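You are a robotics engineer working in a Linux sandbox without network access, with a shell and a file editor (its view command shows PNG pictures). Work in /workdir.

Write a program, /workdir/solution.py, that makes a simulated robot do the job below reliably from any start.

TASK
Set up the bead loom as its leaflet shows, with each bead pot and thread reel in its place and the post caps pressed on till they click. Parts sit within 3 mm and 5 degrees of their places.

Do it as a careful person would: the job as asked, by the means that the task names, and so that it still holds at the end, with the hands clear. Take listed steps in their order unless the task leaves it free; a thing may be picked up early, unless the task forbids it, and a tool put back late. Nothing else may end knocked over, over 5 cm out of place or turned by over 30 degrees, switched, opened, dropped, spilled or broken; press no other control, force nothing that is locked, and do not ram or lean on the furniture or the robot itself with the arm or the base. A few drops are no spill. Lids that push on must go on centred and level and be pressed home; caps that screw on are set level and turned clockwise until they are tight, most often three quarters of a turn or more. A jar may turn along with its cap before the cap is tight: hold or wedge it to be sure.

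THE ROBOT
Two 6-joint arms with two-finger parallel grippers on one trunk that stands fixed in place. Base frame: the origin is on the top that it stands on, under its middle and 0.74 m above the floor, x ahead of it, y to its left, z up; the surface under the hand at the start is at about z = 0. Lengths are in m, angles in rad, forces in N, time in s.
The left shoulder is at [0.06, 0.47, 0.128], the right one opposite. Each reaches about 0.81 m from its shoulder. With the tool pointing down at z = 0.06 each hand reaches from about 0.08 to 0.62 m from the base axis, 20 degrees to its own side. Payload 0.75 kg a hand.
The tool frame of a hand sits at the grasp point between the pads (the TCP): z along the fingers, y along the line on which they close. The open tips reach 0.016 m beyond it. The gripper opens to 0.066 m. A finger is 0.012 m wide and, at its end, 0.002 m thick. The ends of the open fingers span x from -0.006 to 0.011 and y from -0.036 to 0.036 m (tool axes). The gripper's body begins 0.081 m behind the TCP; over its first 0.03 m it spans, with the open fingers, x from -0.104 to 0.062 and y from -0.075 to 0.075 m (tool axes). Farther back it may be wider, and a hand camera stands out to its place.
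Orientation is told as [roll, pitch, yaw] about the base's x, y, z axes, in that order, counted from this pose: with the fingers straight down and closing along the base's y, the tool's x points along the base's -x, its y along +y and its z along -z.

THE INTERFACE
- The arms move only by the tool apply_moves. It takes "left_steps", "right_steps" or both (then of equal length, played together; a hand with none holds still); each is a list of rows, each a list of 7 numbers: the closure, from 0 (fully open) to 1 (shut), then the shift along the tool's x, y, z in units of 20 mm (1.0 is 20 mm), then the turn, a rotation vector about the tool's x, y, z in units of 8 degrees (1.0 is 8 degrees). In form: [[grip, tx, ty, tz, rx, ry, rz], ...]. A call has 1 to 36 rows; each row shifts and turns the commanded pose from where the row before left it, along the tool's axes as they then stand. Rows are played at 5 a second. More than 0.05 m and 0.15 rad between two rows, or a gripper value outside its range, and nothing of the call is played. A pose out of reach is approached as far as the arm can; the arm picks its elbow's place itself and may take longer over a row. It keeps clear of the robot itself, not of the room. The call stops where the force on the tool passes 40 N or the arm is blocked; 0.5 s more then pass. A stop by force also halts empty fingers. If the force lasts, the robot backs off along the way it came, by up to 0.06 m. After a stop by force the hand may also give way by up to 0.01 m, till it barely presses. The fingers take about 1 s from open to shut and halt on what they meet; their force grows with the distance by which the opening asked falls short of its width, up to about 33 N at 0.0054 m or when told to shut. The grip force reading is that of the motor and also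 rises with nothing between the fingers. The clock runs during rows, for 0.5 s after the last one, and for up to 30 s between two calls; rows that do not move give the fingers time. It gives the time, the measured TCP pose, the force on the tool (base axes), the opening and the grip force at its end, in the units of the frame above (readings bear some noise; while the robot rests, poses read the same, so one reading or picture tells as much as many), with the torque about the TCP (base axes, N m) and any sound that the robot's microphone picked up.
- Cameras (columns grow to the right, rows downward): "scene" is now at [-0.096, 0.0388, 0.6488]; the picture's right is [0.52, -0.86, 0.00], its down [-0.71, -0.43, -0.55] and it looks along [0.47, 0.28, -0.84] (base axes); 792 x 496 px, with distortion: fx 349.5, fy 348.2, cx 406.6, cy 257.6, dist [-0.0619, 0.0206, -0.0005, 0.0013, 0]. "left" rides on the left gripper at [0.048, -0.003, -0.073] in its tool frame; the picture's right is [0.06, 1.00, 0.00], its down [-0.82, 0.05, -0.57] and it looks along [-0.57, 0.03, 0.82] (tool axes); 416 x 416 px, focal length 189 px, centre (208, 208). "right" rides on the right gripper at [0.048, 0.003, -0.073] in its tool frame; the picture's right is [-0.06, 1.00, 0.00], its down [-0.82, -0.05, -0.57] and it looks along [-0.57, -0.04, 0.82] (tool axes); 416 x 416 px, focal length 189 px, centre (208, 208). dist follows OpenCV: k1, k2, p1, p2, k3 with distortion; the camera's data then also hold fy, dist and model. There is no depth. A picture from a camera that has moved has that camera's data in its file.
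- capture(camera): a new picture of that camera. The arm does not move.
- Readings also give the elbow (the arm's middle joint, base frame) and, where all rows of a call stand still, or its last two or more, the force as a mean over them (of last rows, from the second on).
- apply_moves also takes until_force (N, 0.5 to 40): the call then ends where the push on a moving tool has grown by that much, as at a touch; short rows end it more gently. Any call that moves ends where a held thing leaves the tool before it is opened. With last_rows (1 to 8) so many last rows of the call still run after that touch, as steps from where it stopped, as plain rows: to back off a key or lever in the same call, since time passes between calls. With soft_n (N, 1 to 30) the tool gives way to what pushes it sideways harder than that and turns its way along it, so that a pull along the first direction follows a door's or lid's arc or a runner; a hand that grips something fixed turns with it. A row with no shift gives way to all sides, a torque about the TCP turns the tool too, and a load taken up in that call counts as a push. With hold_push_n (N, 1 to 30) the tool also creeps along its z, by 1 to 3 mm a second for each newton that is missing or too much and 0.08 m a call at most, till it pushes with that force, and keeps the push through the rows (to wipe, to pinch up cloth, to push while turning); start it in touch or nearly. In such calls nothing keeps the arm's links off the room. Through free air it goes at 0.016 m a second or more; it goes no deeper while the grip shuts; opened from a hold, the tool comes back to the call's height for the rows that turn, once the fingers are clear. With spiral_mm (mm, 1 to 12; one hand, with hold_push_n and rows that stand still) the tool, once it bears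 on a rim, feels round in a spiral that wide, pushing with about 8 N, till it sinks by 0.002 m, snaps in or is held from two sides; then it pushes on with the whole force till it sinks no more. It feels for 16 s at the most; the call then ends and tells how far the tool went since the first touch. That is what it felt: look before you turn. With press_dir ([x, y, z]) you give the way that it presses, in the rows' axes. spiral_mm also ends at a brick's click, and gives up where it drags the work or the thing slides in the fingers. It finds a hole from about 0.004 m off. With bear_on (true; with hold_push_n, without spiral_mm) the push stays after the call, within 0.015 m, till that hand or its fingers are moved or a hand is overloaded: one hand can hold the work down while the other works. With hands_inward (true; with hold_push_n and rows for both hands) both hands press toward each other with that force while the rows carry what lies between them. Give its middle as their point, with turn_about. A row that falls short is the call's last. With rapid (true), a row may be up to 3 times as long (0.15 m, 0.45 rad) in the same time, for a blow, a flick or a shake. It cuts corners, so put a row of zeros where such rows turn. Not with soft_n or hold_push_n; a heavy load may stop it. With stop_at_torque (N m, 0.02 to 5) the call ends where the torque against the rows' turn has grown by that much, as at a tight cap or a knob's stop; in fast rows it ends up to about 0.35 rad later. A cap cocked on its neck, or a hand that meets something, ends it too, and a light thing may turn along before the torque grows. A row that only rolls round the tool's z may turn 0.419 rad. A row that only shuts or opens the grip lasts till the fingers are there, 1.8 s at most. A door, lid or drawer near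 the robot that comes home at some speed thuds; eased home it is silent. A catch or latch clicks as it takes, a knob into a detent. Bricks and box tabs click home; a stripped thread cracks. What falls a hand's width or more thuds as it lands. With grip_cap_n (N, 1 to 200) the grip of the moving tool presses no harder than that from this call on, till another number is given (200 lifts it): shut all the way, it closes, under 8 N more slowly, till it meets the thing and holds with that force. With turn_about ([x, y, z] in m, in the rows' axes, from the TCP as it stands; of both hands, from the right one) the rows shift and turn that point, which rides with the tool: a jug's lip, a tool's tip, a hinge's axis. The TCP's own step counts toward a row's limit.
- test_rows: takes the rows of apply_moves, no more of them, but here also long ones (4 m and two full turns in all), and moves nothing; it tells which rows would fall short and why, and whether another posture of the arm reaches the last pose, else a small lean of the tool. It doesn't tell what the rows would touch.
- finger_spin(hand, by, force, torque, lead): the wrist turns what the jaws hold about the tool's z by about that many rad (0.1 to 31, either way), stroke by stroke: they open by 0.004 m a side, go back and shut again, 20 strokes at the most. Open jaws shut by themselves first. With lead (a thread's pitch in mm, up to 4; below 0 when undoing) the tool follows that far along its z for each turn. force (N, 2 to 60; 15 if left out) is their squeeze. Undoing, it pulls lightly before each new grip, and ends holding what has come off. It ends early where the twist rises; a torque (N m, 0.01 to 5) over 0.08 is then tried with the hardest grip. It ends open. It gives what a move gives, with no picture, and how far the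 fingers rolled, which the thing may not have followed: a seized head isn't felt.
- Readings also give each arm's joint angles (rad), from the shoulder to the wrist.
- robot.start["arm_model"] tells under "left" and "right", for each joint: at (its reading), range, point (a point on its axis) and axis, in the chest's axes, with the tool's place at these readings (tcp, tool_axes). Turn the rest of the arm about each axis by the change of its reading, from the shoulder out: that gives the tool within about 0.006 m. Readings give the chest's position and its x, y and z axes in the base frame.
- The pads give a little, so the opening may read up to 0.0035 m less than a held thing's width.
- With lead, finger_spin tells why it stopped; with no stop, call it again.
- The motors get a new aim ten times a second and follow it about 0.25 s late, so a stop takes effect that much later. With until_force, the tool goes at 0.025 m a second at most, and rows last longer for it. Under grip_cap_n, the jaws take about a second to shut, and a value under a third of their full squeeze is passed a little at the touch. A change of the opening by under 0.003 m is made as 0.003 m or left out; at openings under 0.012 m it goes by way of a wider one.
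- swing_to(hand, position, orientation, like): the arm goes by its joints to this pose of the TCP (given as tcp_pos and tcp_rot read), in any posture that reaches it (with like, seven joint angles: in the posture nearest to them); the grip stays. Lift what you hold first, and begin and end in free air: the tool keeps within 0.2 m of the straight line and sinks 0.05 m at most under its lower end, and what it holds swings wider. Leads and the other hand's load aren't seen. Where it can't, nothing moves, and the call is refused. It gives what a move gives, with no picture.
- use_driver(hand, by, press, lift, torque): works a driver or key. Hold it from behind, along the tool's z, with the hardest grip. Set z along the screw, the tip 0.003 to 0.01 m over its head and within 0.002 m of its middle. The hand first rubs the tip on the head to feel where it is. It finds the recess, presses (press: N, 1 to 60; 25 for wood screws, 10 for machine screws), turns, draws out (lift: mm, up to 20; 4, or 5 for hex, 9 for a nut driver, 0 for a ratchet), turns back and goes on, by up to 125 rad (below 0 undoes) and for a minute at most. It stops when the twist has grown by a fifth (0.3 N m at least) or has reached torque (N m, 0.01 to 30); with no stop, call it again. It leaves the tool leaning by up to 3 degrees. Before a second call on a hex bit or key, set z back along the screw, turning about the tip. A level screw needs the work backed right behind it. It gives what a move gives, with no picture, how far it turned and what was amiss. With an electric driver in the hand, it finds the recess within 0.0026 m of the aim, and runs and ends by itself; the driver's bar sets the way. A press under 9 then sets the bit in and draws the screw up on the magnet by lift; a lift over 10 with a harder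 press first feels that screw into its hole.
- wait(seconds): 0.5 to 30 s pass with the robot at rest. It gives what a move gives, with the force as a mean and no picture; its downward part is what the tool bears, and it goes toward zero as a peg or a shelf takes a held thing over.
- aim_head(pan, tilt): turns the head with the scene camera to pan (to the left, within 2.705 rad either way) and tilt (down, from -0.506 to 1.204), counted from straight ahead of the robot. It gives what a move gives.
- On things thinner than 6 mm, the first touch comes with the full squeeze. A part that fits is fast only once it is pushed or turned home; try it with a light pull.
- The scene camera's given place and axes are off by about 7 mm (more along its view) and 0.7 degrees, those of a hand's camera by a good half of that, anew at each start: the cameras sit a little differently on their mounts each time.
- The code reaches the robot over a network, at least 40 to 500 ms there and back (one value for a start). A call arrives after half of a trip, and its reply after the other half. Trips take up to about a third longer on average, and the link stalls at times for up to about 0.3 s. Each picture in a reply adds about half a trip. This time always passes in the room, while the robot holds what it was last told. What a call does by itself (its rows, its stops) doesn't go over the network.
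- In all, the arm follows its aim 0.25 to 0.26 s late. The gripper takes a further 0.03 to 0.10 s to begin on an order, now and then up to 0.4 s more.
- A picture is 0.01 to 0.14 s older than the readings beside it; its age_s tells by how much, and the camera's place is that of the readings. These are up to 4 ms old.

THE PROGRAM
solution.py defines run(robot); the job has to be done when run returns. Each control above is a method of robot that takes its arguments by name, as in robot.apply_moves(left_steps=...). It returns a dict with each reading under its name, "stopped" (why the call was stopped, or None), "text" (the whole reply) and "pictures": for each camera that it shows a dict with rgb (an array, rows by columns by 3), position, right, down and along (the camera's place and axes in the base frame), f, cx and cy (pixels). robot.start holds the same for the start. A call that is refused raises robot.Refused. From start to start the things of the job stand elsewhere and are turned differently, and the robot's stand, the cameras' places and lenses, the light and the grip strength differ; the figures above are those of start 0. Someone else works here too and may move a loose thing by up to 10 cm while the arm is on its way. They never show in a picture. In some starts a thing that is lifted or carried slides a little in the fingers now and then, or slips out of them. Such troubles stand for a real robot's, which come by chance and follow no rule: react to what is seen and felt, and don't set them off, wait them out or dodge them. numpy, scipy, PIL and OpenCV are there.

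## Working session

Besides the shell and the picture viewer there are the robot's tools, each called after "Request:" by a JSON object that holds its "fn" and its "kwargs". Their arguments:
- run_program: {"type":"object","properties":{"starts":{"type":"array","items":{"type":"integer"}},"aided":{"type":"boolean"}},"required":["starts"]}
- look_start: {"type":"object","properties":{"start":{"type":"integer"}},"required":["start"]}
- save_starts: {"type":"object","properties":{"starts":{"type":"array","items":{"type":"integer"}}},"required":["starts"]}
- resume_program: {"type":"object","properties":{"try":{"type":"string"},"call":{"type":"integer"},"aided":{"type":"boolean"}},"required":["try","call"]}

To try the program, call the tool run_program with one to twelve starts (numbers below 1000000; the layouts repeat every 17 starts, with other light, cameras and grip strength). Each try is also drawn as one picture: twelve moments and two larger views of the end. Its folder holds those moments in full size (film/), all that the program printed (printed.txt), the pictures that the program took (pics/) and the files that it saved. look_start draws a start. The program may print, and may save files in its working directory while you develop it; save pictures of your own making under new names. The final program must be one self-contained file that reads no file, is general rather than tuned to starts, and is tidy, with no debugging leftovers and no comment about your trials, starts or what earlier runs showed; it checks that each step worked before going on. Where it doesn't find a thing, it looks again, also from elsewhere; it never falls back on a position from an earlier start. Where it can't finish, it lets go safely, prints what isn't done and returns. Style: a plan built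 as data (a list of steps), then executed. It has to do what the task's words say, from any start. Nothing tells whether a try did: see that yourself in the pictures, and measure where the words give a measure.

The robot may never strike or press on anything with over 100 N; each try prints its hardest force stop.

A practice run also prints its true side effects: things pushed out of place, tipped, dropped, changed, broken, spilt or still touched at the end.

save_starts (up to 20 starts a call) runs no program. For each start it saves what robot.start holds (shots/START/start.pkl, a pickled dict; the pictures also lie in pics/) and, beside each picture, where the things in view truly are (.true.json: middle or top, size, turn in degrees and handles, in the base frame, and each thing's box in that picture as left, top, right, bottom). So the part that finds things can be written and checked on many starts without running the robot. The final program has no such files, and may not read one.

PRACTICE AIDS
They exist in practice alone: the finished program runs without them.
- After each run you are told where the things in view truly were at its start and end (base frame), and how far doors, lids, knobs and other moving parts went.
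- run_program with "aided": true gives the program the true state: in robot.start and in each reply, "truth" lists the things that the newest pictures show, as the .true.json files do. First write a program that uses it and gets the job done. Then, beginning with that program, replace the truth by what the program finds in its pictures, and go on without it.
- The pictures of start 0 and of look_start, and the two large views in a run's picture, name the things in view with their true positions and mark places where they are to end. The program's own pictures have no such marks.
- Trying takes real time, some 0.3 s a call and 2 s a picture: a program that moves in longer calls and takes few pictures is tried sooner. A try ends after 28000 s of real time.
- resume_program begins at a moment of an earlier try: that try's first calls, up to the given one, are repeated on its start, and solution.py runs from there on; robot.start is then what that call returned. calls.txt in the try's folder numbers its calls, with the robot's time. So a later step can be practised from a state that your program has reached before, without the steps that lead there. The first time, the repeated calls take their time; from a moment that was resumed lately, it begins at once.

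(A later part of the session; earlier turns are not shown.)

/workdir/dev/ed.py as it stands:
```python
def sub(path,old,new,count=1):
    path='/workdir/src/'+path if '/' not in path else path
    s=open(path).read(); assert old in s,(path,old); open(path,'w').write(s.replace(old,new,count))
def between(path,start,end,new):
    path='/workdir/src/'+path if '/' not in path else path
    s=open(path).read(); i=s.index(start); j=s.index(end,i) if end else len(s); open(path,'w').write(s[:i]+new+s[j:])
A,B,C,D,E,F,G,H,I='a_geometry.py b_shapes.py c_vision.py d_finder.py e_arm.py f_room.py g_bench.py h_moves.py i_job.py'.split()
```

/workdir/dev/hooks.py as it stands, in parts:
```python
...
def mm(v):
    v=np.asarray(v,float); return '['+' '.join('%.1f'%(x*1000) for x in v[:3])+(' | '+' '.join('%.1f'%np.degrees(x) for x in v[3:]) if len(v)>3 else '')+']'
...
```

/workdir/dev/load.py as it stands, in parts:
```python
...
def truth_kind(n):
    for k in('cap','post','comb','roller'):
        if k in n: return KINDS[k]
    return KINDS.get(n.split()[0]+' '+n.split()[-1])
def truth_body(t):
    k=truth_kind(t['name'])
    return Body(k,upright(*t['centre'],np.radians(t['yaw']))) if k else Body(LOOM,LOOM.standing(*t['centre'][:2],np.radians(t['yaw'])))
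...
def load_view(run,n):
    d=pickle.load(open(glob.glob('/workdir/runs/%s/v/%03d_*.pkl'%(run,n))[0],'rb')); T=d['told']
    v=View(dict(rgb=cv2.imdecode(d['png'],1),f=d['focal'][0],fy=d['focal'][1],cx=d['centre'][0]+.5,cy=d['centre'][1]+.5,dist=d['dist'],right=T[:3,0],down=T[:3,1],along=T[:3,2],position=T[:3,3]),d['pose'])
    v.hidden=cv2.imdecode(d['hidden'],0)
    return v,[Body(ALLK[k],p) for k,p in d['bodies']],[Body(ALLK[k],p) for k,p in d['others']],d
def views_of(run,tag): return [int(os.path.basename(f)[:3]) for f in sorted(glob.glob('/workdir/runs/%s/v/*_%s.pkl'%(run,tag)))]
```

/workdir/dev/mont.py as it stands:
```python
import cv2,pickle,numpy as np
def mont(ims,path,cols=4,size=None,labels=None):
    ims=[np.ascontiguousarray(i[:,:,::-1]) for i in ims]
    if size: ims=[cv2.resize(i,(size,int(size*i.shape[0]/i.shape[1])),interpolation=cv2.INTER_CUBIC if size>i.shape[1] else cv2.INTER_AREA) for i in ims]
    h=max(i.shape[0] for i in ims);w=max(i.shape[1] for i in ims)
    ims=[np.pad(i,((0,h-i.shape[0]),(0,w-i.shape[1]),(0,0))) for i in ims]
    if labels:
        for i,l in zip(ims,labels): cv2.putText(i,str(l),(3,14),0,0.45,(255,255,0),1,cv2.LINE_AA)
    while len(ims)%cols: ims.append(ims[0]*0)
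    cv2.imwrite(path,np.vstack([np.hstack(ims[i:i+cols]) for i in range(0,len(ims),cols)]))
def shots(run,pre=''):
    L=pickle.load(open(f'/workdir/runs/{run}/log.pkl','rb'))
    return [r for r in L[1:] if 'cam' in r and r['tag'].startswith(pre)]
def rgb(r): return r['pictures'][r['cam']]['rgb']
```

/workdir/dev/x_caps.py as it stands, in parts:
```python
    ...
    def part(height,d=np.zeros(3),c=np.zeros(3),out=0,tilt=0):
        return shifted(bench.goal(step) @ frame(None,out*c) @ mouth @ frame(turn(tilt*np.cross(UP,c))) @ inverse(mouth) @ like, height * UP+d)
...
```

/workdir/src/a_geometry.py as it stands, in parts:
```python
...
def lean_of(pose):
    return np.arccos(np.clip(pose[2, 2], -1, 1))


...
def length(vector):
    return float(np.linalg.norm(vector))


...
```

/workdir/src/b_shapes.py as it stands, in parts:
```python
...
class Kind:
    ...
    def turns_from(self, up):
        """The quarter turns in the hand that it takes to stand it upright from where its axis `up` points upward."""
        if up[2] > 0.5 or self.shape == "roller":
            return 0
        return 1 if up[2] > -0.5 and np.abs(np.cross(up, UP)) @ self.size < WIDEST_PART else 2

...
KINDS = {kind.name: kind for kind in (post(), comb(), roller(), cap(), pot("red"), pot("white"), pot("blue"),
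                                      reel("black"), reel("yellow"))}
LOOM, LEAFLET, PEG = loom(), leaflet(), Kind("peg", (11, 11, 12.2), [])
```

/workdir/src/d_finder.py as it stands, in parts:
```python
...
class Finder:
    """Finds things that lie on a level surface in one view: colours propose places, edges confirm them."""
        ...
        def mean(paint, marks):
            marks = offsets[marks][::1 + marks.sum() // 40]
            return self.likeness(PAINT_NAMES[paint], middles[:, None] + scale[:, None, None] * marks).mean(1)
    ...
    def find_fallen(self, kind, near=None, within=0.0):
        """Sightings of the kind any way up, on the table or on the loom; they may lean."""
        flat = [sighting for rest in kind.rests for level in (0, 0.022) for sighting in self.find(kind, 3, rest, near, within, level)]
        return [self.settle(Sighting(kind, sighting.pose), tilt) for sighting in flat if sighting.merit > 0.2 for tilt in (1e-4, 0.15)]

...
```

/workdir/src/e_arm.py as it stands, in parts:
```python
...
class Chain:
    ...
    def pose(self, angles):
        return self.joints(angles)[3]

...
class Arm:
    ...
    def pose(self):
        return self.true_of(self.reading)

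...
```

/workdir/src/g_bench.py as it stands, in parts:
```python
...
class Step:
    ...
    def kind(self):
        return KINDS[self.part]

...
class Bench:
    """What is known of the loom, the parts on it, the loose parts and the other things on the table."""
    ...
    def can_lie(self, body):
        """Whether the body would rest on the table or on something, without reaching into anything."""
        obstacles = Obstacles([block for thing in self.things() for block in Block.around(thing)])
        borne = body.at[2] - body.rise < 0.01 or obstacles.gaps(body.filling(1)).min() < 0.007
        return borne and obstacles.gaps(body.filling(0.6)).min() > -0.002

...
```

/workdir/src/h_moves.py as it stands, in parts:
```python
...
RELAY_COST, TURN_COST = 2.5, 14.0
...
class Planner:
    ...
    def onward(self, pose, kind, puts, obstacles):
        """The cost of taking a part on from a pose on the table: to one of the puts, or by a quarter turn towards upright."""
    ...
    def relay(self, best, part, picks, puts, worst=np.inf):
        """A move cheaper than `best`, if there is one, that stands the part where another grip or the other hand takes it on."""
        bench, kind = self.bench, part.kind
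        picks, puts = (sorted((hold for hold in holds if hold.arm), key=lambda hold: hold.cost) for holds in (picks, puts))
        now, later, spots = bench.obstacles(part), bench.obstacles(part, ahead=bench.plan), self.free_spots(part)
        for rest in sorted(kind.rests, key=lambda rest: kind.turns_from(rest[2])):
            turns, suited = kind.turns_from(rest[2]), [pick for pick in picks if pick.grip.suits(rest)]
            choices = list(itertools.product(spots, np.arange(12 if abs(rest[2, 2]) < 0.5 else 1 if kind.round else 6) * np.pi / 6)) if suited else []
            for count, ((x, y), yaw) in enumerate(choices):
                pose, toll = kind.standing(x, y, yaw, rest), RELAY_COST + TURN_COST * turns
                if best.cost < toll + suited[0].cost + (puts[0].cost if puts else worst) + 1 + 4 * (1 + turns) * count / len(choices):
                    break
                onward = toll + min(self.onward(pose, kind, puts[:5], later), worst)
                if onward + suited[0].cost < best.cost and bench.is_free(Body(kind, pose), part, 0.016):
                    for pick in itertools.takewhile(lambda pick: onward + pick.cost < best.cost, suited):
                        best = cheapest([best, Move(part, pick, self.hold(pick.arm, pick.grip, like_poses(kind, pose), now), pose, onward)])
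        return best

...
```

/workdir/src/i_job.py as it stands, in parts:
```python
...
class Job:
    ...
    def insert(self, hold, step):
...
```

```bash
cd /workdir && cat src/d_finder.py; sed -n 1,110p src/c_vision.py
```

```text
# ---------------------------------------------------------------- finding things

WORK_AREA = np.array([[-0.08, -0.45], [0.68, 0.68]])


@dataclass(eq=False)
class Sighting(Body):
    colour: float = 0.0
    support: float = 0.0
    seen: float = 0.0

    @property
    def merit(self):
        return self.support * np.sqrt(self.colour)

    @property
    def passable(self):
        """Whether it will do where the thing was expected; glare may have washed its colours out."""
        return self.support > 0.45 and self.support * self.colour ** 0.3 > 0.36

    @property
    def evidence(self):
        """Among sightings of one thing, it is greatest for the plainest pose that explains the most edges."""
        odd = (np.abs(self.pose[2, :3]).max() < 0.999) + (self.at[2] - self.rise > 0.008) + (self.pose[2, 2] < 0.7) / 2
        return (self.support - 0.45) * self.seen * self.colour * 0.85 ** odd


def spun(pose, angle):
    return nudged(pose, np.r_[0, 0, 0, 0, 0, angle])


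class Finder:
    """Finds things that lie on a level surface in one view: colours propose places, edges confirm them."""

    def __init__(self, view, known=()):
        self.view, self.known = view, list(known)
        self.tones = np.log(cv2.GaussianBlur(view.rgb.astype(np.float32), (0, 0), 0.7) + DARK_FLOOR) @ TO_TONES.T
        self.tones -= self._table_tones()
        self._maps = {}

    def _table_tones(self):
        """The table's own tone at each pixel, which follows shadows and patches of sun."""
        view, small = self.view, self.tones[2::4, 2::4]
        rows, columns = np.mgrid[2:view.size[1]:4, 2:view.size[0]:4]
        pixels = np.stack([columns, rows], -1).reshape(-1, 2)
        spots = view.on_level(pixels, 0)[:, :2]
        bare = view.shows(pixels, 0) & ((spots > WORK_AREA[0]) & (spots < WORK_AREA[1])).all(1)
        bare &= cast_rays(view, view.rays(pixels), self.known)[3] < 0
        bare = bare.reshape(rows.shape) & (small[..., 1] + small[..., 2] > 0.05)
        local = np.median(small[bare] if bare.sum() > 50 else small.reshape(-1, 3), 0) + np.zeros_like(small)
        for spread, blur in (((0.5, 0.06, 0.08), 10), ((0.3, 0.04, 0.05), 5), ((0.2, 0.03, 0.04), 3)):
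            weight = (bare * np.exp(-0.5 * (((small - local) / spread) ** 2).sum(2)))[..., None].astype(np.float32)
            total = cv2.GaussianBlur(weight, (0, 0), blur)[..., None] + 0.01
            local = (cv2.GaussianBlur(small * weight, (0, 0), blur) + 0.01 * local) / total
        return cv2.resize(local, tuple(view.size.tolist()))

    def paint_map(self, paint):
        """How much each pixel looks like a paint, from 0 to 1; what is out of sight counts as 0.3."""
        if paint not in self._maps:
            like = 0
            for *tone, red, yellow in (PAINTS[paint], *GLARE.get(paint, ())):
                off = (self.tones - np.float32(tone)) / np.float32([0.33, red, yellow])
                off[..., 0] = np.maximum(-off[..., 0], 2 * off[..., 0]) if paint == "table" else np.maximum(-0.65 * off[..., 0], off[..., 0])
                like = np.maximum(like, np.exp(-0.5 * np.maximum((off * off).sum(2) - 1.5, 0)))
            if paint not in ("table", "pine"):
                like *= like / (like + self.paint_map("table") + 1e-6)
            like[self.view.hidden > 0] = 0.3
            self._maps[paint] = like
        return self._maps[paint]

    def likeness(self, paint, pixels):
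        """The paint's map at a table of pixels."""
        return np.vstack([cv2.remap(self.paint_map(paint), rows, None, cv2.INTER_NEAREST, borderValue=0.3)
                          for rows in np.array_split(pixels.astype(np.float32), 1 + len(pixels) // 30000)])

    def colour_match(self, body, places):
        """How well the colours on and around the body would suit it with its middle at each of the places nearby."""
        view, eye, half = self.view, self.view.pose[:3, 3], body.kind.half
        step = max(half.min() / 2.6, length(half) / 16)
        ticks = np.arange(-length(half) - 2 * step, length(half) + 2.5 * step, step)
        sheet = body.at + np.stack(np.meshgrid(ticks, ticks), -1).reshape(-1, 2) @ np.linalg.svd((body.at - eye)[None])[2][1:]
        _, _, paints, owner = cast_rays(view, unit(sheet - eye), [body])
        hit = (owner == 0).reshape(len(ticks), -1).astype(np.uint8)
        around = (cv2.dilate(hit, np.ones((5, 5))) > cv2.dilate(hit, cv2.getStructuringElement(cv2.MORPH_CROSS, (3, 3)))).ravel()
        offsets, middles = np.float32(view.project(sheet) - view.project(body.at)), np.float32(view.project(places))
        scale = np.float32((body.at - eye) @ view.pose[:3, 2] / ((places - eye) @ view.pose[:3, 2]))

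        def mean(paint, marks):
            marks = offsets[marks][::1 + marks.sum() // 40]
            return self.likeness(PAINT_NAMES[paint], middles[:, None] + scale[:, None, None] * marks).mean(1)
        shown, counts = np.unique(paints[owner == 0], return_counts=True)
        if not len(shown) or not around.any():
            return np.zeros(len(places))
        inside = counts ** 0.7 @ [mean(paint, (paints == paint) & (owner == 0)) for paint in shown] / (counts ** 0.7).sum()
        return inside * (1 - 0.7 * mean(shown[counts.argmax()], around))

    def confirm(self, kind, pose, shift, swing, others=()):
        """The best fit of the kind's outline within about `shift` and `swing` of the pose."""
        view, body = self.view, Sighting(kind, pose)
        camera, others = view.pose, [*self.known, *others]
        pixel, radius = length(pose[:3, 3] - camera[:3, 3]) / view.focal[0], length(kind.half)

        def model(values):
            return camera, [nudged(pose, np.r_[values[:2], 0, 0, 0, values[2]])]
        values, step = np.zeros(3), max(1.5 * pixel, shift / 6)
        for reach, angle in ((shift, swing), (step, step / radius))[:1 + (step > 2.5 * pixel)]:
            step = max(1.5 * pixel, reach / 6)
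            trials = lattice(values, v0=(reach, step), v1=(reach, step), v2=(min(angle, swing), step / radius))
            values = trials[search(view, [body], others, model, trials, round(max(step / pixel / 1.5, 1))).argmax()]
        fit = refine(view, [body], others, model, values, [0.02, 0.02, 0.3 if swing else 1e-4], (3, 2, 1.5), values)
        return self._rate(body, fit, 15)

    def settle(self, sighting, tilt=1e-4):
        """Fits a sighting again with its height free too, which takes up the error in the camera's height."""
        camera, pose = self.view.pose, sighting.pose
        spreads = [0.003, 0.003, 0.004, tilt, tilt, 1e-4 if sighting.kind.round and abs(pose[2, 2]) > 0.9 else 0.06]
        return self._rate(sighting, locate(self.view, [sighting], self.known, lambda values: (camera, [nudged(pose, values)]), spreads, 0.3), 25)

    def _rate(self, sighting, fit, least):
        """Sets a sighting's scores; colours count only as far as known things leave it in sight."""
        rays = unit(sighting.filling(0.8) - self.view.pose[:3, 3])
        alone, among = ((cast_rays(self.view, rays, [sighting, *others])[3] == 0).sum() for others in ([], self.known))
        sighting.support, sighting.seen = fit.support[0] * (fit.seen[0] > least), fit.seen[0]
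        sighting.colour = self.colour_match(sighting, sighting.at[None])[0] * min(2 * among / max(alone, 1), 1)
        return sighting

    def _places(self, kind, rest, level, step, near, within):
        """Places on a grid, in view, where the picture has one of the kind's main colours."""
        view, height = self.view, kind.standing(0, 0, 0, rest)[2, 3]
        spots = np.mgrid[WORK_AREA[0, 0]:WORK_AREA[1, 0]:step, WORK_AREA[0, 1]:WORK_AREA[1, 1]:step].reshape(2, -1).T
        places = np.c_[spots, np.full(len(spots), level + height)]
        keep = view.shows(view.project(places)) & ((places - view.pose[:3, 3]) @ view.pose[:3, 2] > 0.03)
        places = places[keep if near is None else keep & (np.linalg.norm(spots - near[:2], axis=1) < within)]
        if not len(places):
            return places
        pixels = view.project(places[:, None] + np.vstack([np.eye(3), -np.eye(3)]) * [2 * step, 2 * step, 0.7 * height])
        return places[np.max([self.likeness(solid.paint, pixels).max(1) for solid in kind.solids[:2]], 0) > 0.35]

    def find(self, kind, most, rest=np.eye(3), near=None, within=0.0, level=0.0, yaws=None):
        """Sightings of the kind from up to `most` proposals, the best first."""
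        half, stands = np.abs(rest[:2]) @ kind.half, abs(rest[2, 2]) > 0.9
        period = 0 if kind.round and stands else kind.period if stands else 2 * np.pi
        swing = 0.7 * half.min() / length(half) if period else 0
        turns = np.arange(0, period, np.pi / 2 if half.max() < 1.3 * half.min() else np.pi) if period and not yaws else [0]
        yaws = yaws or (np.linspace(0, period, int(np.ceil(period / swing)), endpoint=False) if period else [0.0])
        places = self._places(kind, rest, level, min(0.4 * half.min(), 0.012), near, within)
        rays = unit(places - self.view.pose[:3, 3])
        tiles = np.floor(rays[:, :2] / 0.2) @ [100, 1]
        scores = np.zeros((len(places), len(yaws)))
        for tile, (number, yaw) in itertools.product(np.unique(tiles), enumerate(yaws)):
            mine = places[tiles == tile]
            scores[tiles == tile, number] = self.colour_match(Body(kind, kind.standing(*mine[:, :2].mean(0), yaw, rest, level)), mine)
        found = []
        while len(found) < most and len(places) and scores.max() > 0.28:
            best, number = np.unravel_index(scores.argmax(), scores.shape)
            pose = kind.standing(*places[best, :2], yaws[number], rest, level)
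            found.append(max((self.confirm(kind, spun(pose, angle), 0.8 * half.min(), 0.7 * swing) for angle in turns),
                             key=lambda sighting: sighting.merit))
            scores[np.linalg.norm(places - places[best], axis=1) < 1.2 * half.min()] = 0
            if found[-1].merit > 0.6:
                scores[(np.abs(carry(inverse(found[-1].pose), places)) < kind.half + half.min()).all(1)] = 0
                scores[cast_rays(self.view, rays, found[-1:])[3] == 0] = 0
        return sorted(found, key=lambda sighting: -sighting.merit)

    def find_fallen(self, kind, near=None, within=0.0):
        """Sightings of the kind any way up, on the table or on the loom; they may lean."""
        flat = [sighting for rest in kind.rests for level in (0, 0.022) for sighting in self.find(kind, 3, rest, near, within, level)]
        return [self.settle(Sighting(kind, sighting.pose), tilt) for sighting in flat if sighting.merit > 0.2 for tilt in (1e-4, 0.15)]

    def find_leaflets(self):
        """Sightings of leaflets, the best first; they may reach far out of the picture."""
        found = [self.confirm(LEAFLET, rough.pose @ upright(0, along), 0.06, 0.05)
                 for rough in self.find(LEAFLET, 5, yaws=[-0.15, 0, 0.15]) for along in np.linspace(-0.2, 0.2, 5)]
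        return sorted((leaflet for leaflet in found if leaflet.support > 0.24), key=lambda leaflet: -leaflet.support)

    def find_loom(self):
        """The loom's base, wherever it lies: its look from above proposes poses."""
        cell, (low, high) = 0.0025, WORK_AREA
        grid = np.moveaxis(np.mgrid[low[0] - 0.1:high[0]:cell, low[1]:high[1] + 0.1:cell], 0, -1)
        pixels = self.view.project(np.dstack([grid, np.full(grid.shape[:2], 2 * LOOM.half[2])])).astype(np.float32)
        grey = np.log(self.view.rgb.astype(np.float32) + DARK_FLOOR) @ TO_TONES[0]

        def detail(image):
            return np.clip(cv2.GaussianBlur(image, (0, 0), 1) - cv2.GaussianBlur(image, (0, 0), 4), -0.2, 0.2)
        above = detail(cv2.remap(grey, pixels, None, cv2.INTER_LINEAR, borderMode=cv2.BORDER_REPLICATE))
        proposals = []
        for yaw in np.radians(np.arange(0, 360, 3)):
            look = np.zeros((161, 161), np.float32)
            for prism in (prism for solid in LOOM.solids for prism in (solid, *solid.hollows)):
                corners = np.int32(16 * (80 + carry(upright(0, 0, 0, yaw), prism.corners)[:, 1::-1] / cell))
                cv2.fillConvexPoly(look, cv2.convexHull(corners), PAINTS[prism.paint or "pine"][0], shift=4)
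            _, score, _, (column, row) = cv2.minMaxLoc(cv2.matchTemplate(above, detail(look), cv2.TM_CCORR))
            proposals.append((score, LOOM.standing(*grid[row + 80, column + 80], yaw)))
        proposals.sort(key=lambda proposal: -proposal[0])
        return max((self.confirm(LOOM, spun(pose, angle), 0.008, 0.04) for _, pose in proposals[:3] for angle in (0, np.pi)),
                   key=lambda sighting: sighting.support)


# ---------------------------------------------------------------- pictures

TO_TONES = np.array([[0.3, 0.5, 0.2], [1, -1, 0], [0, 1, -1]], np.float32)   # brightness, redness, yellowness
TONE_SPREAD = np.array([0.30, 0.07, 0.11])
DARK_FLOOR = 12.0
PAINT_NAMES = list(PAINTS)
PAINT_TONES = np.array([PAINTS[name][:3] for name in PAINT_NAMES])


class View:
    """A picture with its camera's pose (x right, y down, z along) and the steps in tone at each pixel."""

    def __init__(self, picture, pose=None):
        self.rgb = np.asarray(picture["rgb"])
        self.size = np.array(self.rgb.shape[1::-1])
        self.focal = np.array([picture["f"], picture.get("fy", picture["f"])])
        self.centre = np.array([picture["cx"], picture["cy"]]) - 0.5
        self.dist = np.asarray(picture["dist"], float) if picture.get("dist") is not None else None
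        axes = Rotation.from_matrix(np.c_[picture["right"], picture["down"], picture["along"]]).as_matrix()
        self.told_pose = frame(axes, picture["position"])
        self.pose = self.told_pose if pose is None else pose
        self.hidden = np.zeros(self.rgb.shape[:2], np.uint8)
        self._steps = {}

    def steps(self, blur):
        """Gradients along x and y, scaled so that an edge gives its full step in log tone."""
        if blur not in self._steps:
            image = self.rgb.astype(np.float32)
            sharp = cv2.GaussianBlur(image, (0, 0), blur)
            scale = 2.5 * np.hypot(blur, 0.9) / (cv2.GaussianBlur(image, (0, 0), 2.0 + blur) + DARK_FLOOR)
            self._steps[blur] = [cv2.transform(cv2.Scharr(sharp, cv2.CV_32F, *way, scale=1 / 32) * scale.astype(np.float32),
                                               TO_TONES) for way in ((1, 0), (0, 1))]
        return self._steps[blur]

    def light(self):
        """A factor that turns the steps back into steps in light; in log tone an edge lies too far to its dark side."""
        image = self.rgb.astype(np.float32) @ TO_TONES[0]
        return (cv2.GaussianBlur(image, (0, 0), 2.6) + DARK_FLOOR) * np.sqrt(cv2.GaussianBlur(image, (0, 0), 0.6) + 3)

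    def pixels(self, local):
        """Pixels of points that are given in the camera's axes."""
        flat = local[..., :2] / np.maximum(local[..., 2:], 1e-3)
        if self.dist is not None:
            k1, k2, p1, p2, _ = self.dist
            x, y = flat[..., 0], flat[..., 1]
            r2 = np.minimum(x * x + y * y, 4.0)
            gain = 1 + k1 * r2 + k2 * r2 * r2
            flat = np.stack([x * gain + 2 * p1 * x * y + p2 * (r2 + 2 * x * x),
                             y * gain + p1 * (r2 + 2 * y * y) + 2 * p2 * x * y], -1)
        return flat * self.focal + self.centre

    def project(self, points):
        return self.pixels(carry(inverse(self.pose), points))

    def rays(self, pixels):
        pixels = np.asarray(pixels, float).reshape(-1, 2)
        local = np.c_[(pixels - self.centre) / self.focal, np.ones(len(pixels))]
        if self.dist is not None:
            for _ in range(6):
                local[:, :2] += (pixels - self.pixels(local)) / self.focal
        return local @ self.pose[:3, :3].T / np.linalg.norm(local, axis=1)[:, None]

    def on_level(self, pixels, z):
        rays, eye = self.rays(pixels), self.pose[:3, 3]
        return eye + rays * ((z - eye[2]) / np.minimum(rays[:, 2], -1e-3))[:, None]

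    def shows(self, pixels, border=3):
        inside = ((pixels > border) & (pixels < self.size - 1 - border)).all(-1)
        column, row = np.moveaxis(np.clip(np.rint(pixels), 0, self.size - 1).astype(int), -1, 0)
        return inside & (self.hidden[row, column] == 0)


@dataclass(eq=False)
class Body:
    kind: Kind
    pose: np.ndarray
    guessed: bool = False   # its pose is only roughly known

    @property
    def solids(self):
        return self.kind.solids

    @property
    def at(self):
        return self.pose[:3, 3]

    @property
    def rise(self):
        """How far it reaches above and below its middle."""
        return np.abs(self.pose[2, :3]) @ self.kind.half

    @property
    def askew(self):
        """Whether it does anything but stand upright on the table."""
        return lean_of(self.pose) > 0.1 or self.at[2] - self.rise > 0.01

    def filling(self, share):
        """Points spread through a share of its box."""
        return carry(self.pose, np.mgrid[-1:1:3j, -1:1:7j, -1:1:3j].reshape(3, -1).T * share * self.kind.half)


def cast_rays(view, rays, bodies):
    """For each ray: how far it goes, and the normal, the paint and the number of the body that it meets."""
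    eye = view.pose[:3, 3]
    down = rays[:, 2] < -1e-3
    reach = np.where(down, -eye[2] / np.where(down, rays[:, 2], -1), 9.0) + 0.004
    normal = np.tile(UP, (len(rays), 1))
```

```bash
cd /workdir && python3 - <<'E'
import sys; sys.path.insert(0,'dev')
from ed import *
sub(H,'''                onward = toll + min(self.onward(pose, kind, puts[:5], later), worst)
''','''                onward = toll + min(self.onward(pose, kind, puts[:5], later), TURN_COST - 2 if righted else worst)
''')
sub(H,'''            choices = list(itertools.product(spots, np.arange(12 if abs(rest[2, 2]) < 0.5 else 1 if kind.round else 6) * np.pi / 6)) if suited else []
''','''            yaws = np.arange(12 if abs(rest[2, 2]) < 0.5 else 1 if kind.round else 6) * np.pi / 6
            choices, righted = list(itertools.product(spots, yaws)) if suited else [], turns < kind.turns_from(part.pose[2, :3])
''')
E
(timeout 550 python3 dev/t39.py 1 8 14 > tmp/t39a.txt 2>&1 &) ; timeout 550 python3 dev/t39.py 1 10 3 > tmp/t39b.txt 2>&1; sleep 5; cat tmp/t39a.txt tmp/t39b.txt
```

```text
8 pot at [472.7 -2.9 14.0] tilt 180: [r l-48 w36 5/3/19>90] [l l-48 w36 3/3/4>0] [l l0 w36 0/1/0>home] cpu 21
8 comb at [235.4 465.7 10.8] tilt 90: [l l0 w60 66/0/32>90] [l l-48 w60 2/2/18>90] [l l42 w22 2/2/3>0] [l l0 w22 0/0/0>home] cpu 14
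8 comb at [324.1 454.8 10.8] tilt 90: [l l0 w60 0/0/32>90] [l l-48 w60 2/1/18>90] [l l-42 w22 2/2/3>0] [l l0 w22 0/0/0>home] cpu 6
8 post at [86.6 247.5 12.8] tilt 90: [l l-24 w22 1/1/18>90] [l l-48 w22 2/1/3>0] [l l0 w22 0/0/0>home] cpu 3
8 post at [564.8 403.8 32.0] tilt 180: [l l42 w26 2/4/19>90] [l l-42 w26 3/2/3>0] [l l12 w22 0/0/0>home] cpu 14
14 pot at [18.5 97.6 14.0] tilt 180: [l l-48 w36 4/2/28>90] [l l0 w36 0/1/19>90] [r l-48 w36 3/3/14>0] [l l12 w36 1/1/0>home] cpu 24
14 pot at [439.1 -85.3 14.0] tilt 180: [r l-48 w36 3/2/28>90] [l l0 w36 2/1/19>90] [r l-48 w36 2/3/14>0] [l l12 w36 1/1/0>home] cpu 26
14 pot at [359.5 -192.7 18.0] tilt 90: [r l0 w36 57/1/19>90] [r l-48 w36 3/4/5>0] [l l0 w36 1/1/0>home] cpu 7
14 comb at [379.9 504.8 10.8] tilt 90: [l l0 w60 0/0/32>90] [l l-48 w60 2/1/18>90] [l l42 w22 1/2/3>0] [l l0 w22 0/0/0>home] cpu 6
14 post at [191.5 335.0 10.8] tilt 90: [l l0 w26 45/0/18>90] [l l-42 w26 2/2/3>0] [l l0 w22 0/0/0>home] cpu 3
14 post at [372.5 457.4 12.8] tilt 90: [l l-42 w22 2/2/3>0] [l l0 w22 0/0/0>home] cpu 2
14 cap at [156.6 120.9 14.8] tilt 90: [l l0 w16 1/0/18>90] [l l42 w34 2/2/3>0] [l l0 w34 0/0/0>home] cpu 16
10 pot at [7.4 -77.8 18.0] tilt 90: [r l-48 w36 4/1/5>0] [r l12 w36 0/2/0>home] cpu 2
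10 reel at [444.6 -85.5 14.5] tilt 90: [r l0 w29 0/0/19>90] [r l-48 w29 2/2/5>0] [l l-24 w29 0/0/0>home] cpu 9
10 comb at [281.5 476.5 10.8] tilt 90: [l l-24 w60 4/1/33>90] [l l-42 w60 3/3/18>90] [l l-42 w22 2/3/3>0] [l l0 w22 0/0/0>home] cpu 24
10 comb at [439.3 491.7 10.8] tilt 90: [l l-24 w60 1/1/33>90] [l l-42 w60 3/3/19>90] [r l-42 w22 2/2/4>0] [r l0 w22 1/0/0>home] cpu 15
10 post at [366.5 439.7 32.0] tilt 180: [l l42 w26 4/3/18>90] [r l-48 w26 3/2/6>0] [l l12 w22 1/0/0>home] cpu 10
10 cap at [143.5 85.3 14.8] tilt 90: [l l-24 w16 1/1/18>90] [l l42 w34 2/2/3>0] [l l0 w34 0/0/0>home] cpu 12
3 pot at [186.7 -116.7 14.0] tilt 180: [l l42 w36 2/5/19>90] [r l-48 w36 3/2/4>0] [l l0 w36 0/1/0>home] cpu 17
3 reel at [375.4 379.8 14.5] tilt 90: [l l0 w29 0/1/18>90] [r l42 w29 2/2/3>0] [l l0 w29 0/0/0>home] cpu 6
3 post at [528.9 486.9 12.8] tilt 90: [l l0 w22 2/0/18>90] [l l-42 w22 2/3/3>0] [l l0 w22 0/0/0>home] cpu 4
3 post at [96.1 210.5 32.0] tilt 180: [l l-24 w26 2/1/32>180] [l l-48 w22 3/3/18>90] [l l-42 w22 2/2/3>0] [l l0 w22 0/0/0>home] cpu 21
3 cap at [488.6 -130.3 8.0] tilt 180: [r l-24 w30 1/1/33>180] [r l-48 w30 2/2/19>90] [l l42 w30 2/3/3>0] [l l0 w34 0/1/0>home] cpu 11
3 cap at [192.8 -64.3 8.0] tilt 180: [r l-48 w30 4/2/19>90] [l l42 w30 2/3/3>0] [l l0 w34 0/0/0>home] cpu 7
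```

```bash
cd /workdir && cat dev/t38.py; cat dev/fallen.py; cat dev/load.py | sed -n 1,80p; cat dev/x_drop.py | head -60
```

```text
import sys; sys.path.insert(0,'dev')
from t37 import *
from mont import mont
f=scores['ev']; pen=0.85; ims=[];lab=[]
for a in sys.argv[1:]:
    i,tag=a.split(':'); i=int(i); S=R[i,tag]; k=KINDS[C[i]['kind']]
    def sc(j):
        p=S[j][0]; lvl=abs(p[2,3]-Body(k,p).rise)>0.008
        return f(*S[j][1:])*(pen if j%2 else 1)*(pen if lvl else 1)*(1 if p[2,2]>0.7 else pen**.5)
    j=max(range(len(S)),key=sc); v,b,o,d=load_view(C[i]['run'],C[i][tag])
    im=draw(v,[Body(k,S[j][0])],b+o,3); p=v.project(T[i])*3
    cv2.circle(im,tuple(np.int32(p).tolist()),4,(255,255,0),-1)
    ims.append(cv2.getRectSubPix(np.ascontiguousarray(im),(330,330),tuple(map(float,p)))); lab.append('%s t%d>%d s%.2f c%.2f'%(a,C[i]['tilt'],np.degrees(lean_of(S[j][0])),S[j][1],S[j][3]))
    good=[(round(sc(j),1),round(S[j][1],2),round(S[j][2]),round(S[j][3],2)) for j in range(len(S)) if all(ok(i,S[j][0]))]
    print(a,'win',round(sc(j),1),np.round(S[j][1:],2),'err',np.round(1000*(S[j][0][:3,3]-T[i])),'right',sorted(good)[-1:])
mont(ims,'tmp/a.png',5,330,lab)
import glob,re
def fallen_cases():
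    out=[]
    for d in sorted(glob.glob('/workdir/runs/020*')):
        cur=None
        for l in open(d+'/log.txt'):
            m=re.search(r'FELL (.*?) from \[(.*?)\] to \[(.*?)\] tilt (\d+) yaw (\S+)',l)
            if m: cur=dict(run=d.split('/')[-1],kind=m[1],start=[float(x)/1000 for x in m[2].split()],at=[float(x) for x in m[3].split(',')],tilt=int(m[4]),yaw=float(m[5])); out.append(cur)
            m=re.search(r' (\d\d\d)_(fhead|fhand|fnear)',l)
            if m: cur[m[2]]=int(m[1])
    return out
import glob, sys, pickle, time
sys.path.insert(0,'/workdir/dev')
from mont import *
for _f in sorted(glob.glob('/workdir/src/[a-z]_*.py')):
    exec(compile(open(_f).read(),_f,'exec'))
np.set_printoptions(precision=2,suppress=True,linewidth=200)
def draw(view,bodies,others=(),zoom=2,crop=None,match=2):
    im=cv2.resize(view.rgb,None,fx=zoom,fy=zoom,interpolation=cv2.INTER_CUBIC)
    o=Outline(view,bodies,others,3.0/zoom*1.5)
    if len(o.points):
        px=o.pixels(view.pose,[b.pose for b in bodies]); off,q=o.match(px,match)
        for p,f,k in zip(px,off,q):
            cv2.circle(im,tuple(np.rint(((p+0.5)*zoom-0.5)*4).astype(int).tolist()),3,(0,255,0) if k>0.3 and abs(f)<1 else (255,0,255),-1,cv2.LINE_AA,2)
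    if crop is not None:
        x0,y0,x1,y1=[int(max(0,c*zoom)) for c in crop]; im=im[y0:y1,x0:x1]
    return im
def truth_pose(t): return upright(*t['centre'][:2],t['foot_top_z'][0],np.radians(t['yaw']))
def truth_kind(n):
    for k in('cap','post','comb','roller'):
        if k in n: return KINDS[k]
    return KINDS.get(n.split()[0]+' '+n.split()[-1])
def truth_body(t):
    k=truth_kind(t['name'])
    return Body(k,upright(*t['centre'],np.radians(t['yaw']))) if k else Body(LOOM,LOOM.standing(*t['centre'][:2],np.radians(t['yaw'])))
def start_of(s): return pickle.load(open(f'/workdir/shots/{s}/start.pkl','rb'))
def truth_of(s):
    import json
    d=json.load(open(glob.glob(f'/workdir/shots/{s}/pics/*scene*.true.json')[0]))
    return d if isinstance(d,list) else [v for v in d.values() if isinstance(v,list)][0]
exec(open('/workdir/dev/hooks.py').read())
ALLK=dict(KINDS,loom=LOOM,leaflet=LEAFLET)
def load_view(run,n):
    d=pickle.load(open(glob.glob('/workdir/runs/%s/v/%03d_*.pkl'%(run,n))[0],'rb')); T=d['told']
    v=View(dict(rgb=cv2.imdecode(d['png'],1),f=d['focal'][0],fy=d['focal'][1],cx=d['centre'][0]+.5,cy=d['centre'][1]+.5,dist=d['dist'],right=T[:3,0],down=T[:3,1],along=T[:3,2],position=T[:3,3]),d['pose'])
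    v.hidden=cv2.imdecode(d['hidden'],0)
    return v,[Body(ALLK[k],p) for k,p in d['bodies']],[Body(ALLK[k],p) for k,p in d['others']],d
def views_of(run,tag): return [int(os.path.basename(f)[:3]) for f in sorted(glob.glob('/workdir/runs/%s/v/*_%s.pkl'%(run,tag)))]
def run(robot):
    start=int(os.getcwd().split('start')[-1]); rng=np.random.default_rng(start)
    robot=Logged(robot); job=Job(robot,PLAN); watch(job); b=job.bench
    try:
        for arm in b.arms: arm.learn_mount(robot.start["pictures"][arm.side])
        job.prepare()
        truth=robot.start['truth']
        parts=[p for p in b.loose if any(length(p.at-np.array(t['centre']))<0.02 for t in truth)]
        rng.shuffle(parts); parts.sort(key=lambda p:p.kind.shape!='cap'); n=0
        for part in parts:
            if n>=9: break
            try:
                step=rng.choice([s for s in PLAN if s.kind is part.kind])
                hold=cheapest(job.planner.holds(part.kind,part.pose,b.obstacles(part),True))
                if hold.cost>8: continue
                job.pick(part,hold)
                if not b.load: continue
                arm=hold.arm; g=b.goal(step)[:3,3]; p=arm.target; u=rng.uniform(0.1,1)
                while True:
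                    goal=shifted(p,u*np.r_[g[:2]-p[:2,3],0])
                    if arm.margin(goal)>0.02 or u<0.05: break
                    u*=0.8
                path=clear_path(arm,goal,b.obstacles(),b.load); aims=[]
                arm.follow(*((q,0.045) for q in path[:-2]),may_stop=True)
                arm.set_opening(arm.width+0.004); arm.follow(*((q,0.045) for q in path[-2:]),may_stop=True); arm.grip(WIDEST)
                b.load=None; n+=1; r=robot.wait(seconds=2); at=arm.pose[:3,3]
                before=[t for t in _LOG['prev']] if 'prev' in _LOG else truth
                job.park(arm)
                view=b.head_view(HEAD_VIEWS[0]); T=_LOG['truth']; _LOG['prev']=T
                C=[t for t in T if part.kind.shape in t['name'] and ('cap' in t['name'])==(part.kind.shape=='cap') and min(length(np.array(t['centre'])-o['centre']) for o in before)>0.004]
                if not C: log('LOST',part.kind.name); continue
                t=min(C,key=lambda t:length(np.array(t['centre'])[:2]-at[:2])); c=np.array(t['centre'])
                log('FELL',part.kind.name,'from',mm(at),'to',t['centre'],'tilt',t['tilt'],'yaw',t['yaw'],t['foot_top_z'],'loom',mm(carry(inverse(b.calibration.loom_pose()),c)))
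                log_view('fhead',view,b.assembly(),b.loose,'%s %s'%(part.kind.name,t['centre']))
                b.clutter.append(Block(frame(None,c),(0.02,0.02,0.02)))
                for a,pose in job.views_of(c,[0.15],1):
                    job.travel(a,pose); v,tool=a.look(); log_view('fhand',v,b.assembly(),b.loose,'%s %s'%(part.kind.name,t['centre']))
                    pose=shifted(pose,0.05*unit(c-pose[:3,3]))
                    if a.margin(pose)>0 and b.obstacles().crowding(pose,WIDEST)<1:
                        a.follow((pose,0.015)); v,tool=a.look(); log_view('fnear',v,b.assembly(),b.loose,'%s %s'%(part.kind.name,t['centre']))
                        a.follow((shifted(pose,0.05*UP),0.02))
            except Setback as e:
                log('SETBACK',e); job.withdraw()
                if b.load: job.active.grip(WIDEST); b.load=None
    except Exception: log_crash()
    log_end()
```

```bash
cd /workdir && cat > dev/t40.py <<'E'
exec(open('/workdir/dev/load.py').read())
rng=np.random.default_rng(int(sys.argv[1]))
runs=[r.split('/')[-1] for r in sorted(glob.glob('/workdir/runs/021*'))]
t0=time.time(); out=[]
while time.time()-t0<500:
    run=rng.choice(runs); tag=rng.choice(['spot','loom']); n=rng.choice(views_of(run,tag)); v,b,o,d=load_view(run,n)
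    if v.pose[2,3]<0.17 or tag=='loom' and b[0].kind is not LOOM: continue
    known=b+o
    if tag=='loom':
        cp=sorted(glob.glob('/workdir/runs/%s/cp/*.pkl'%run))
        known+= [truth_body(t) for t in d['truth'] if truth_kind(t['name']) and not any(length(np.array(t['centre'])-k.at)<0.01 for k in known)]
    class B: 
        def things(s): return known
    f=Finder(v,known)
    for kn in rng.choice(list(KINDS),3,replace=False):
        k=KINDS[kn]; t=time.process_time()
        F=[s for s in f.find_fallen(k) if s.merit>0.36 and Bench.can_lie(B(),s)]
        s=max(F,key=lambda s:s.evidence,default=None)
        if s and s.evidence>5: print(run,n,tag,kn,'merit %.2f sup %.2f col %.2f seen %.0f ev %.1f'%(s.merit,s.support,s.colour,s.seen,s.evidence),mm(s.at),'tilt %.0f'%np.degrees(lean_of(s.pose)),'d %.2f'%length(s.at-v.pose[:3,3]),'near',min(('%.0f %s'%(1000*length(np.array(t['centre'])-s.at),t['name']) for t in d['truth']),key=lambda x:float(x.split()[0])),flush=True)
        out.append(time.process_time()-t)
print(len(out),'trials, cpu each %.1f'%np.mean(out))
E
(python3 dev/t40.py 1 > tmp/t40a.txt 2>&1 &) ; python3 dev/t40.py 2 > tmp/t40b.txt 2>&1; sleep 15; cat tmp/t40a.txt tmp/t40b.txt | cut -c1-190 | tail -70
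```

```text
021_start49 7 loom blue pot merit 0.46 sup 0.53 col 0.75 seen 207 ev 11.2 [403.0 -97.5 37.3] tilt 6 d 0.29 near 41 blue bead pot
021_start49 7 loom roller merit 0.43 sup 0.53 col 0.67 seen 240 ev 11.1 [349.0 -18.9 32.3] tilt 10 d 0.24 near 27 warp roller
021_start47 100 spot cap merit 0.58 sup 0.68 col 0.73 seen 117 ev 15.2 [203.7 -120.3 38.3] tilt 89 d 0.17 near 33 post cap
021_start46 30 spot cap merit 0.44 sup 0.67 col 0.43 seen 70 ev 6.1 [537.7 52.5 17.0] tilt 91 d 0.38 near 138 warp roller
021_start49 86 spot cap merit 0.45 sup 0.62 col 0.52 seen 80 ev 5.9 [464.9 -1.9 30.0] tilt 1 d 0.29 near 38 post cap
021_start48 191 spot cap merit 0.58 sup 0.65 col 0.80 seen 93 ev 11.4 [443.8 15.3 38.2] tilt 90 d 0.19 near 111 slotted post
021_start48 191 spot white pot merit 0.50 sup 0.61 col 0.67 seen 89 ev 8.7 [509.8 204.8 17.8] tilt 92 d 0.26 near 188 black thread reel
021_start46 90 spot cap merit 0.56 sup 0.68 col 0.66 seen 109 ev 13.2 [146.5 131.0 38.6] tilt 89 d 0.18 near 34 post cap
021_start45 64 spot red pot merit 0.69 sup 0.84 col 0.67 seen 83 ev 20.0 [246.5 -360.6 18.0] tilt 90 d 0.88 near 209 post cap
021_start48 49 spot cap merit 0.57 sup 0.70 col 0.67 seen 131 ev 18.3 [148.5 63.8 29.9] tilt 0 d 0.19 near 27 post cap
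021_start44 3 loom post merit 0.46 sup 0.69 col 0.44 seen 86 ev 8.5 [411.5 359.5 12.7] tilt 90 d 0.30 near 26 slotted post
021_start44 3 loom white pot merit 0.73 sup 0.88 col 0.70 seen 33 ev 7.9 [265.7 -70.0 40.0] tilt 90 d 0.54 near 63 white bead pot
021_start42 27 spot cap merit 0.53 sup 0.63 col 0.71 seen 113 ev 12.2 [335.9 -104.6 25.4] tilt 7 d 0.26 near 100 warp roller
021_start43 95 spot white pot merit 0.40 sup 0.50 col 0.64 seen 236 ev 7.0 [516.4 204.3 18.1] tilt 90 d 0.20 near 143 warp roller
021_start49 7 loom blue pot merit 0.46 sup 0.53 col 0.75 seen 207 ev 11.2 [403.0 -97.5 37.3] tilt 6 d 0.29 near 41 blue bead pot
021_start49 7 loom roller merit 0.43 sup 0.53 col 0.67 seen 240 ev 11.1 [349.0 -18.9 32.3] tilt 10 d 0.24 near 27 warp roller
021_start49 7 loom cap merit 0.90 sup 1.00 col 0.81 seen 83 ev 36.8 [178.2 -94.4 8.1] tilt 1 d 0.27 near 113 black thread reel
021_start44 69 spot roller merit 0.43 sup 0.57 col 0.56 seen 149 ev 8.5 [381.3 246.7 31.1] tilt 3 d 0.36 near 34 warp roller
021_start47 51 spot red pot merit 0.45 sup 0.60 col 0.55 seen 122 ev 9.3 [222.9 -314.7 18.1] tilt 90 d 0.85 near 208 post cap
021_start48 6 loom white pot merit 0.67 sup 0.78 col 0.73 seen 33 ev 7.4 [106.4 226.6 18.0] tilt 90 d 0.47 near 66 warp comb
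276 trials, cpu each 1.8
021_start44 84 spot cap merit 0.60 sup 0.72 col 0.70 seen 117 ev 18.6 [450.3 60.2 30.5] tilt 0 d 0.20 near 23 post cap
021_start46 52 loom roller merit 0.39 sup 0.54 col 0.52 seen 177 ev 7.3 [397.4 -7.6 33.4] tilt 0 d 0.24 near 26 warp roller
021_start45 6 loom cap merit 0.80 sup 0.94 col 0.72 seen 106 ev 37.5 [492.0 -193.9 7.9] tilt 0 d 0.36 near 98 white bead pot
021_start45 6 loom white pot merit 0.53 sup 0.60 col 0.78 seen 96 ev 8.6 [441.8 -129.9 40.0] tilt 89 d 0.35 near 42 white bead pot
021_start42 9 spot cap merit 0.51 sup 0.70 col 0.52 seen 92 ev 10.3 [320.0 -110.2 29.1] tilt 4 d 0.19 near 90 white bead pot
021_start48 6 loom white pot merit 0.67 sup 0.78 col 0.73 seen 33 ev 7.4 [106.4 226.6 18.0] tilt 90 d 0.47 near 66 warp comb
021_start44 7 loom roller merit 0.59 sup 1.00 col 0.35 seen 40 ev 6.5 [392.0 220.1 33.5] tilt 0 d 0.36 near 36 warp roller
021_start44 7 loom post merit 0.47 sup 0.85 col 0.30 seen 57 ev 5.4 [395.9 228.1 34.8] tilt 90 d 0.37 near 30 warp roller
021_start48 161 loom white pot merit 0.58 sup 0.66 col 0.78 seen 49 ev 7.3 [518.8 332.4 18.0] tilt 90 d 0.51 near 192 slotted post
021_start47 19 loom white pot merit 0.56 sup 0.67 col 0.70 seen 50 ev 7.5 [321.9 -294.3 14.1] tilt 0 d 0.63 near 169 post cap
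021_start47 19 loom red pot merit 0.40 sup 0.61 col 0.43 seen 84 ev 5.5 [233.2 -291.3 18.6] tilt 90 d 0.62 near 186 post cap
021_start47 19 loom cap merit 0.80 sup 1.00 col 0.64 seen 128 ev 45.0 [133.4 151.4 8.4] tilt 0 d 0.26 near 91 slotted post
021_start42 2 loom post merit 0.44 sup 0.57 col 0.58 seen 191 ev 11.6 [313.7 326.0 57.6] tilt 4 d 0.20 near 32 slotted post
021_start42 114 spot white pot merit 0.54 sup 0.69 col 0.62 seen 40 ev 5.5 [514.6 -329.0 18.0] tilt 91 d 0.33 near 372 slotted post
021_start47 78 spot roller merit 0.59 sup 0.82 col 0.52 seen 218 ev 35.8 [384.4 57.7 29.8] tilt 4 d 0.28 near 29 warp roller
021_start42 27 spot cap merit 0.53 sup 0.63 col 0.71 seen 113 ev 12.2 [335.9 -104.6 25.4] tilt 7 d 0.26 near 100 warp roller
021_start47 61 loom roller merit 0.52 sup 0.73 col 0.50 seen 115 ev 13.9 [376.4 66.0 31.1] tilt 3 d 0.33 near 37 warp roller
021_start47 61 loom red pot merit 0.46 sup 0.61 col 0.57 seen 142 ev 11.9 [223.9 -305.9 17.8] tilt 90 d 0.68 near 199 post cap
021_start45 43 loom roller merit 0.58 sup 0.77 col 0.57 seen 132 ev 20.5 [373.9 224.7 33.4] tilt 1 d 0.24 near 25 warp roller
021_start43 33 spot roller merit 0.41 sup 0.53 col 0.59 seen 161 ev 6.7 [397.5 42.9 31.0] tilt 5 d 0.25 near 27 warp roller
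021_start43 71 spot white pot merit 0.48 sup 0.65 col 0.53 seen 53 ev 5.3 [447.5 652.7 18.0] tilt 90 d 0.24 near 177 slotted post
021_start44 84 spot cap merit 0.60 sup 0.72 col 0.70 seen 117 ev 18.6 [450.3 60.2 30.5] tilt 0 d 0.20 near 23 post cap
021_start44 15 spot white pot merit 0.63 sup 0.66 col 0.93 seen 91 ev 13.7 [270.1 -139.1 40.1] tilt 90 d 0.20 near 30 white bead pot
021_start44 52 spot roller merit 0.36 sup 0.55 col 0.44 seen 167 ev 6.0 [405.0 261.8 28.3] tilt 0 d 0.21 near 25 warp roller
021_start45 48 spot cap merit 0.44 sup 0.52 col 0.70 seen 156 ev 6.7 [339.1 -178.2 27.2] tilt 2 d 0.20 near 20 post cap
021_start45 48 spot roller merit 0.48 sup 0.65 col 0.55 seen 114 ev 10.7 [375.9 178.3 33.2] tilt 4 d 0.42 near 49 warp roller
021_start43 9 spot white pot merit 0.64 sup 0.72 col 0.79 seen 84 ev 14.0 [362.0 -155.2 39.9] tilt 91 d 0.24 near 34 white bead pot
021_start43 9 spot blue pot merit 0.58 sup 0.70 col 0.69 seen 211 ev 30.5 [439.1 -84.0 38.2] tilt 9 d 0.23 near 35 blue bead pot
021_start42 37 loom white pot merit 0.61 sup 0.71 col 0.74 seen 59 ev 10.6 [504.8 -45.7 17.4] tilt 91 d 0.43 near 98 post cap
021_start42 27 spot cap merit 0.53 sup 0.63 col 0.71 seen 113 ev 12.2 [335.9 -104.6 25.4] tilt 7 d 0.26 near 100 warp roller
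021_start48 47 loom white pot merit 0.59 sup 0.66 col 0.79 seen 78 ev 11.9 [519.4 343.4 18.0] tilt 90 d 0.35 near 166 slotted post
021_start48 144 spot cap merit 0.84 sup 0.99 col 0.73 seen 158 ev 62.3 [190.0 -51.6 8.4] tilt 0 d 0.22 near 75 post cap
021_start49 106 spot comb merit 0.37 sup 0.63 col 0.35 seen 139 ev 7.8 [249.4 6.7 53.4] tilt 90 d 0.21 near 29 slotted post
021_start49 106 spot white pot merit 0.61 sup 0.69 col 0.77 seen 132 ev 23.1 [513.8 -64.0 18.0] tilt 90 d 0.39 near 201 slotted post
021_start47 4 loom blue pot merit 0.43 sup 0.54 col 0.64 seen 175 ev 9.0 [337.5 -96.0 35.8] tilt 0 d 0.30 near 27 blue bead pot
021_start43 76 spot white pot merit 0.41 sup 0.53 col 0.60 seen 123 ev 5.3 [510.1 311.0 18.0] tilt 90 d 0.38 near 142 warp roller
021_start43 4 loom roller merit 0.39 sup 0.59 col 0.44 seen 237 ev 12.5 [380.4 216.7 33.4] tilt 1 d 0.29 near 28 warp roller
021_start49 54 spot white pot merit 0.50 sup 0.67 col 0.57 seen 48 ev 5.5 [-38.7 4.8 18.0] tilt 90 d 0.69 near 250 slotted post
021_start43 95 spot white pot merit 0.40 sup 0.50 col 0.64 seen 236 ev 7.0 [516.4 204.3 18.1] tilt 90 d 0.20 near 143 warp roller
021_start48 130 spot cap merit 0.46 sup 0.61 col 0.57 seen 170 ev 13.4 [238.4 -125.7 29.6] tilt 3 d 0.16 near 26 post cap
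021_start46 15 spot cap merit 0.53 sup 0.64 col 0.71 seen 111 ev 12.5 [139.2 -83.4 30.3] tilt 0 d 0.22 near 25 post cap
021_start44 49 loom roller merit 0.49 sup 0.82 col 0.35 seen 84 ev 9.3 [371.3 78.8 33.5] tilt 0 d 0.25 near 28 warp roller
021_start46 78 spot roller merit 0.50 sup 0.66 col 0.57 seen 163 ev 16.7 [411.2 15.8 30.3] tilt 4 d 0.28 near 25 warp roller
021_start46 5 loom white pot merit 0.51 sup 0.67 col 0.58 seen 44 ev 5.6 [77.2 664.6 14.5] tilt 0 d 0.87 near 227 warp comb
021_start48 47 loom roller merit 0.46 sup 0.65 col 0.49 seen 167 ev 14.1 [375.2 237.8 33.4] tilt 0 d 0.22 near 25 warp roller
021_start46 15 spot cap merit 0.53 sup 0.64 col 0.71 seen 111 ev 12.5 [139.2 -83.4 30.3] tilt 0 d 0.22 near 25 post cap
021_start48 17 loom white pot merit 0.56 sup 0.72 col 0.61 seen 71 ev 10.7 [516.6 332.1 18.0] tilt 90 d 0.39 near 101 yellow thread reel
021_start42 109 spot cap merit 0.54 sup 0.61 col 0.77 seen 87 ev 9.3 [160.4 -97.0 30.0] tilt 0 d 0.20 near 23 post cap
327 trials, cpu each 1.5
```

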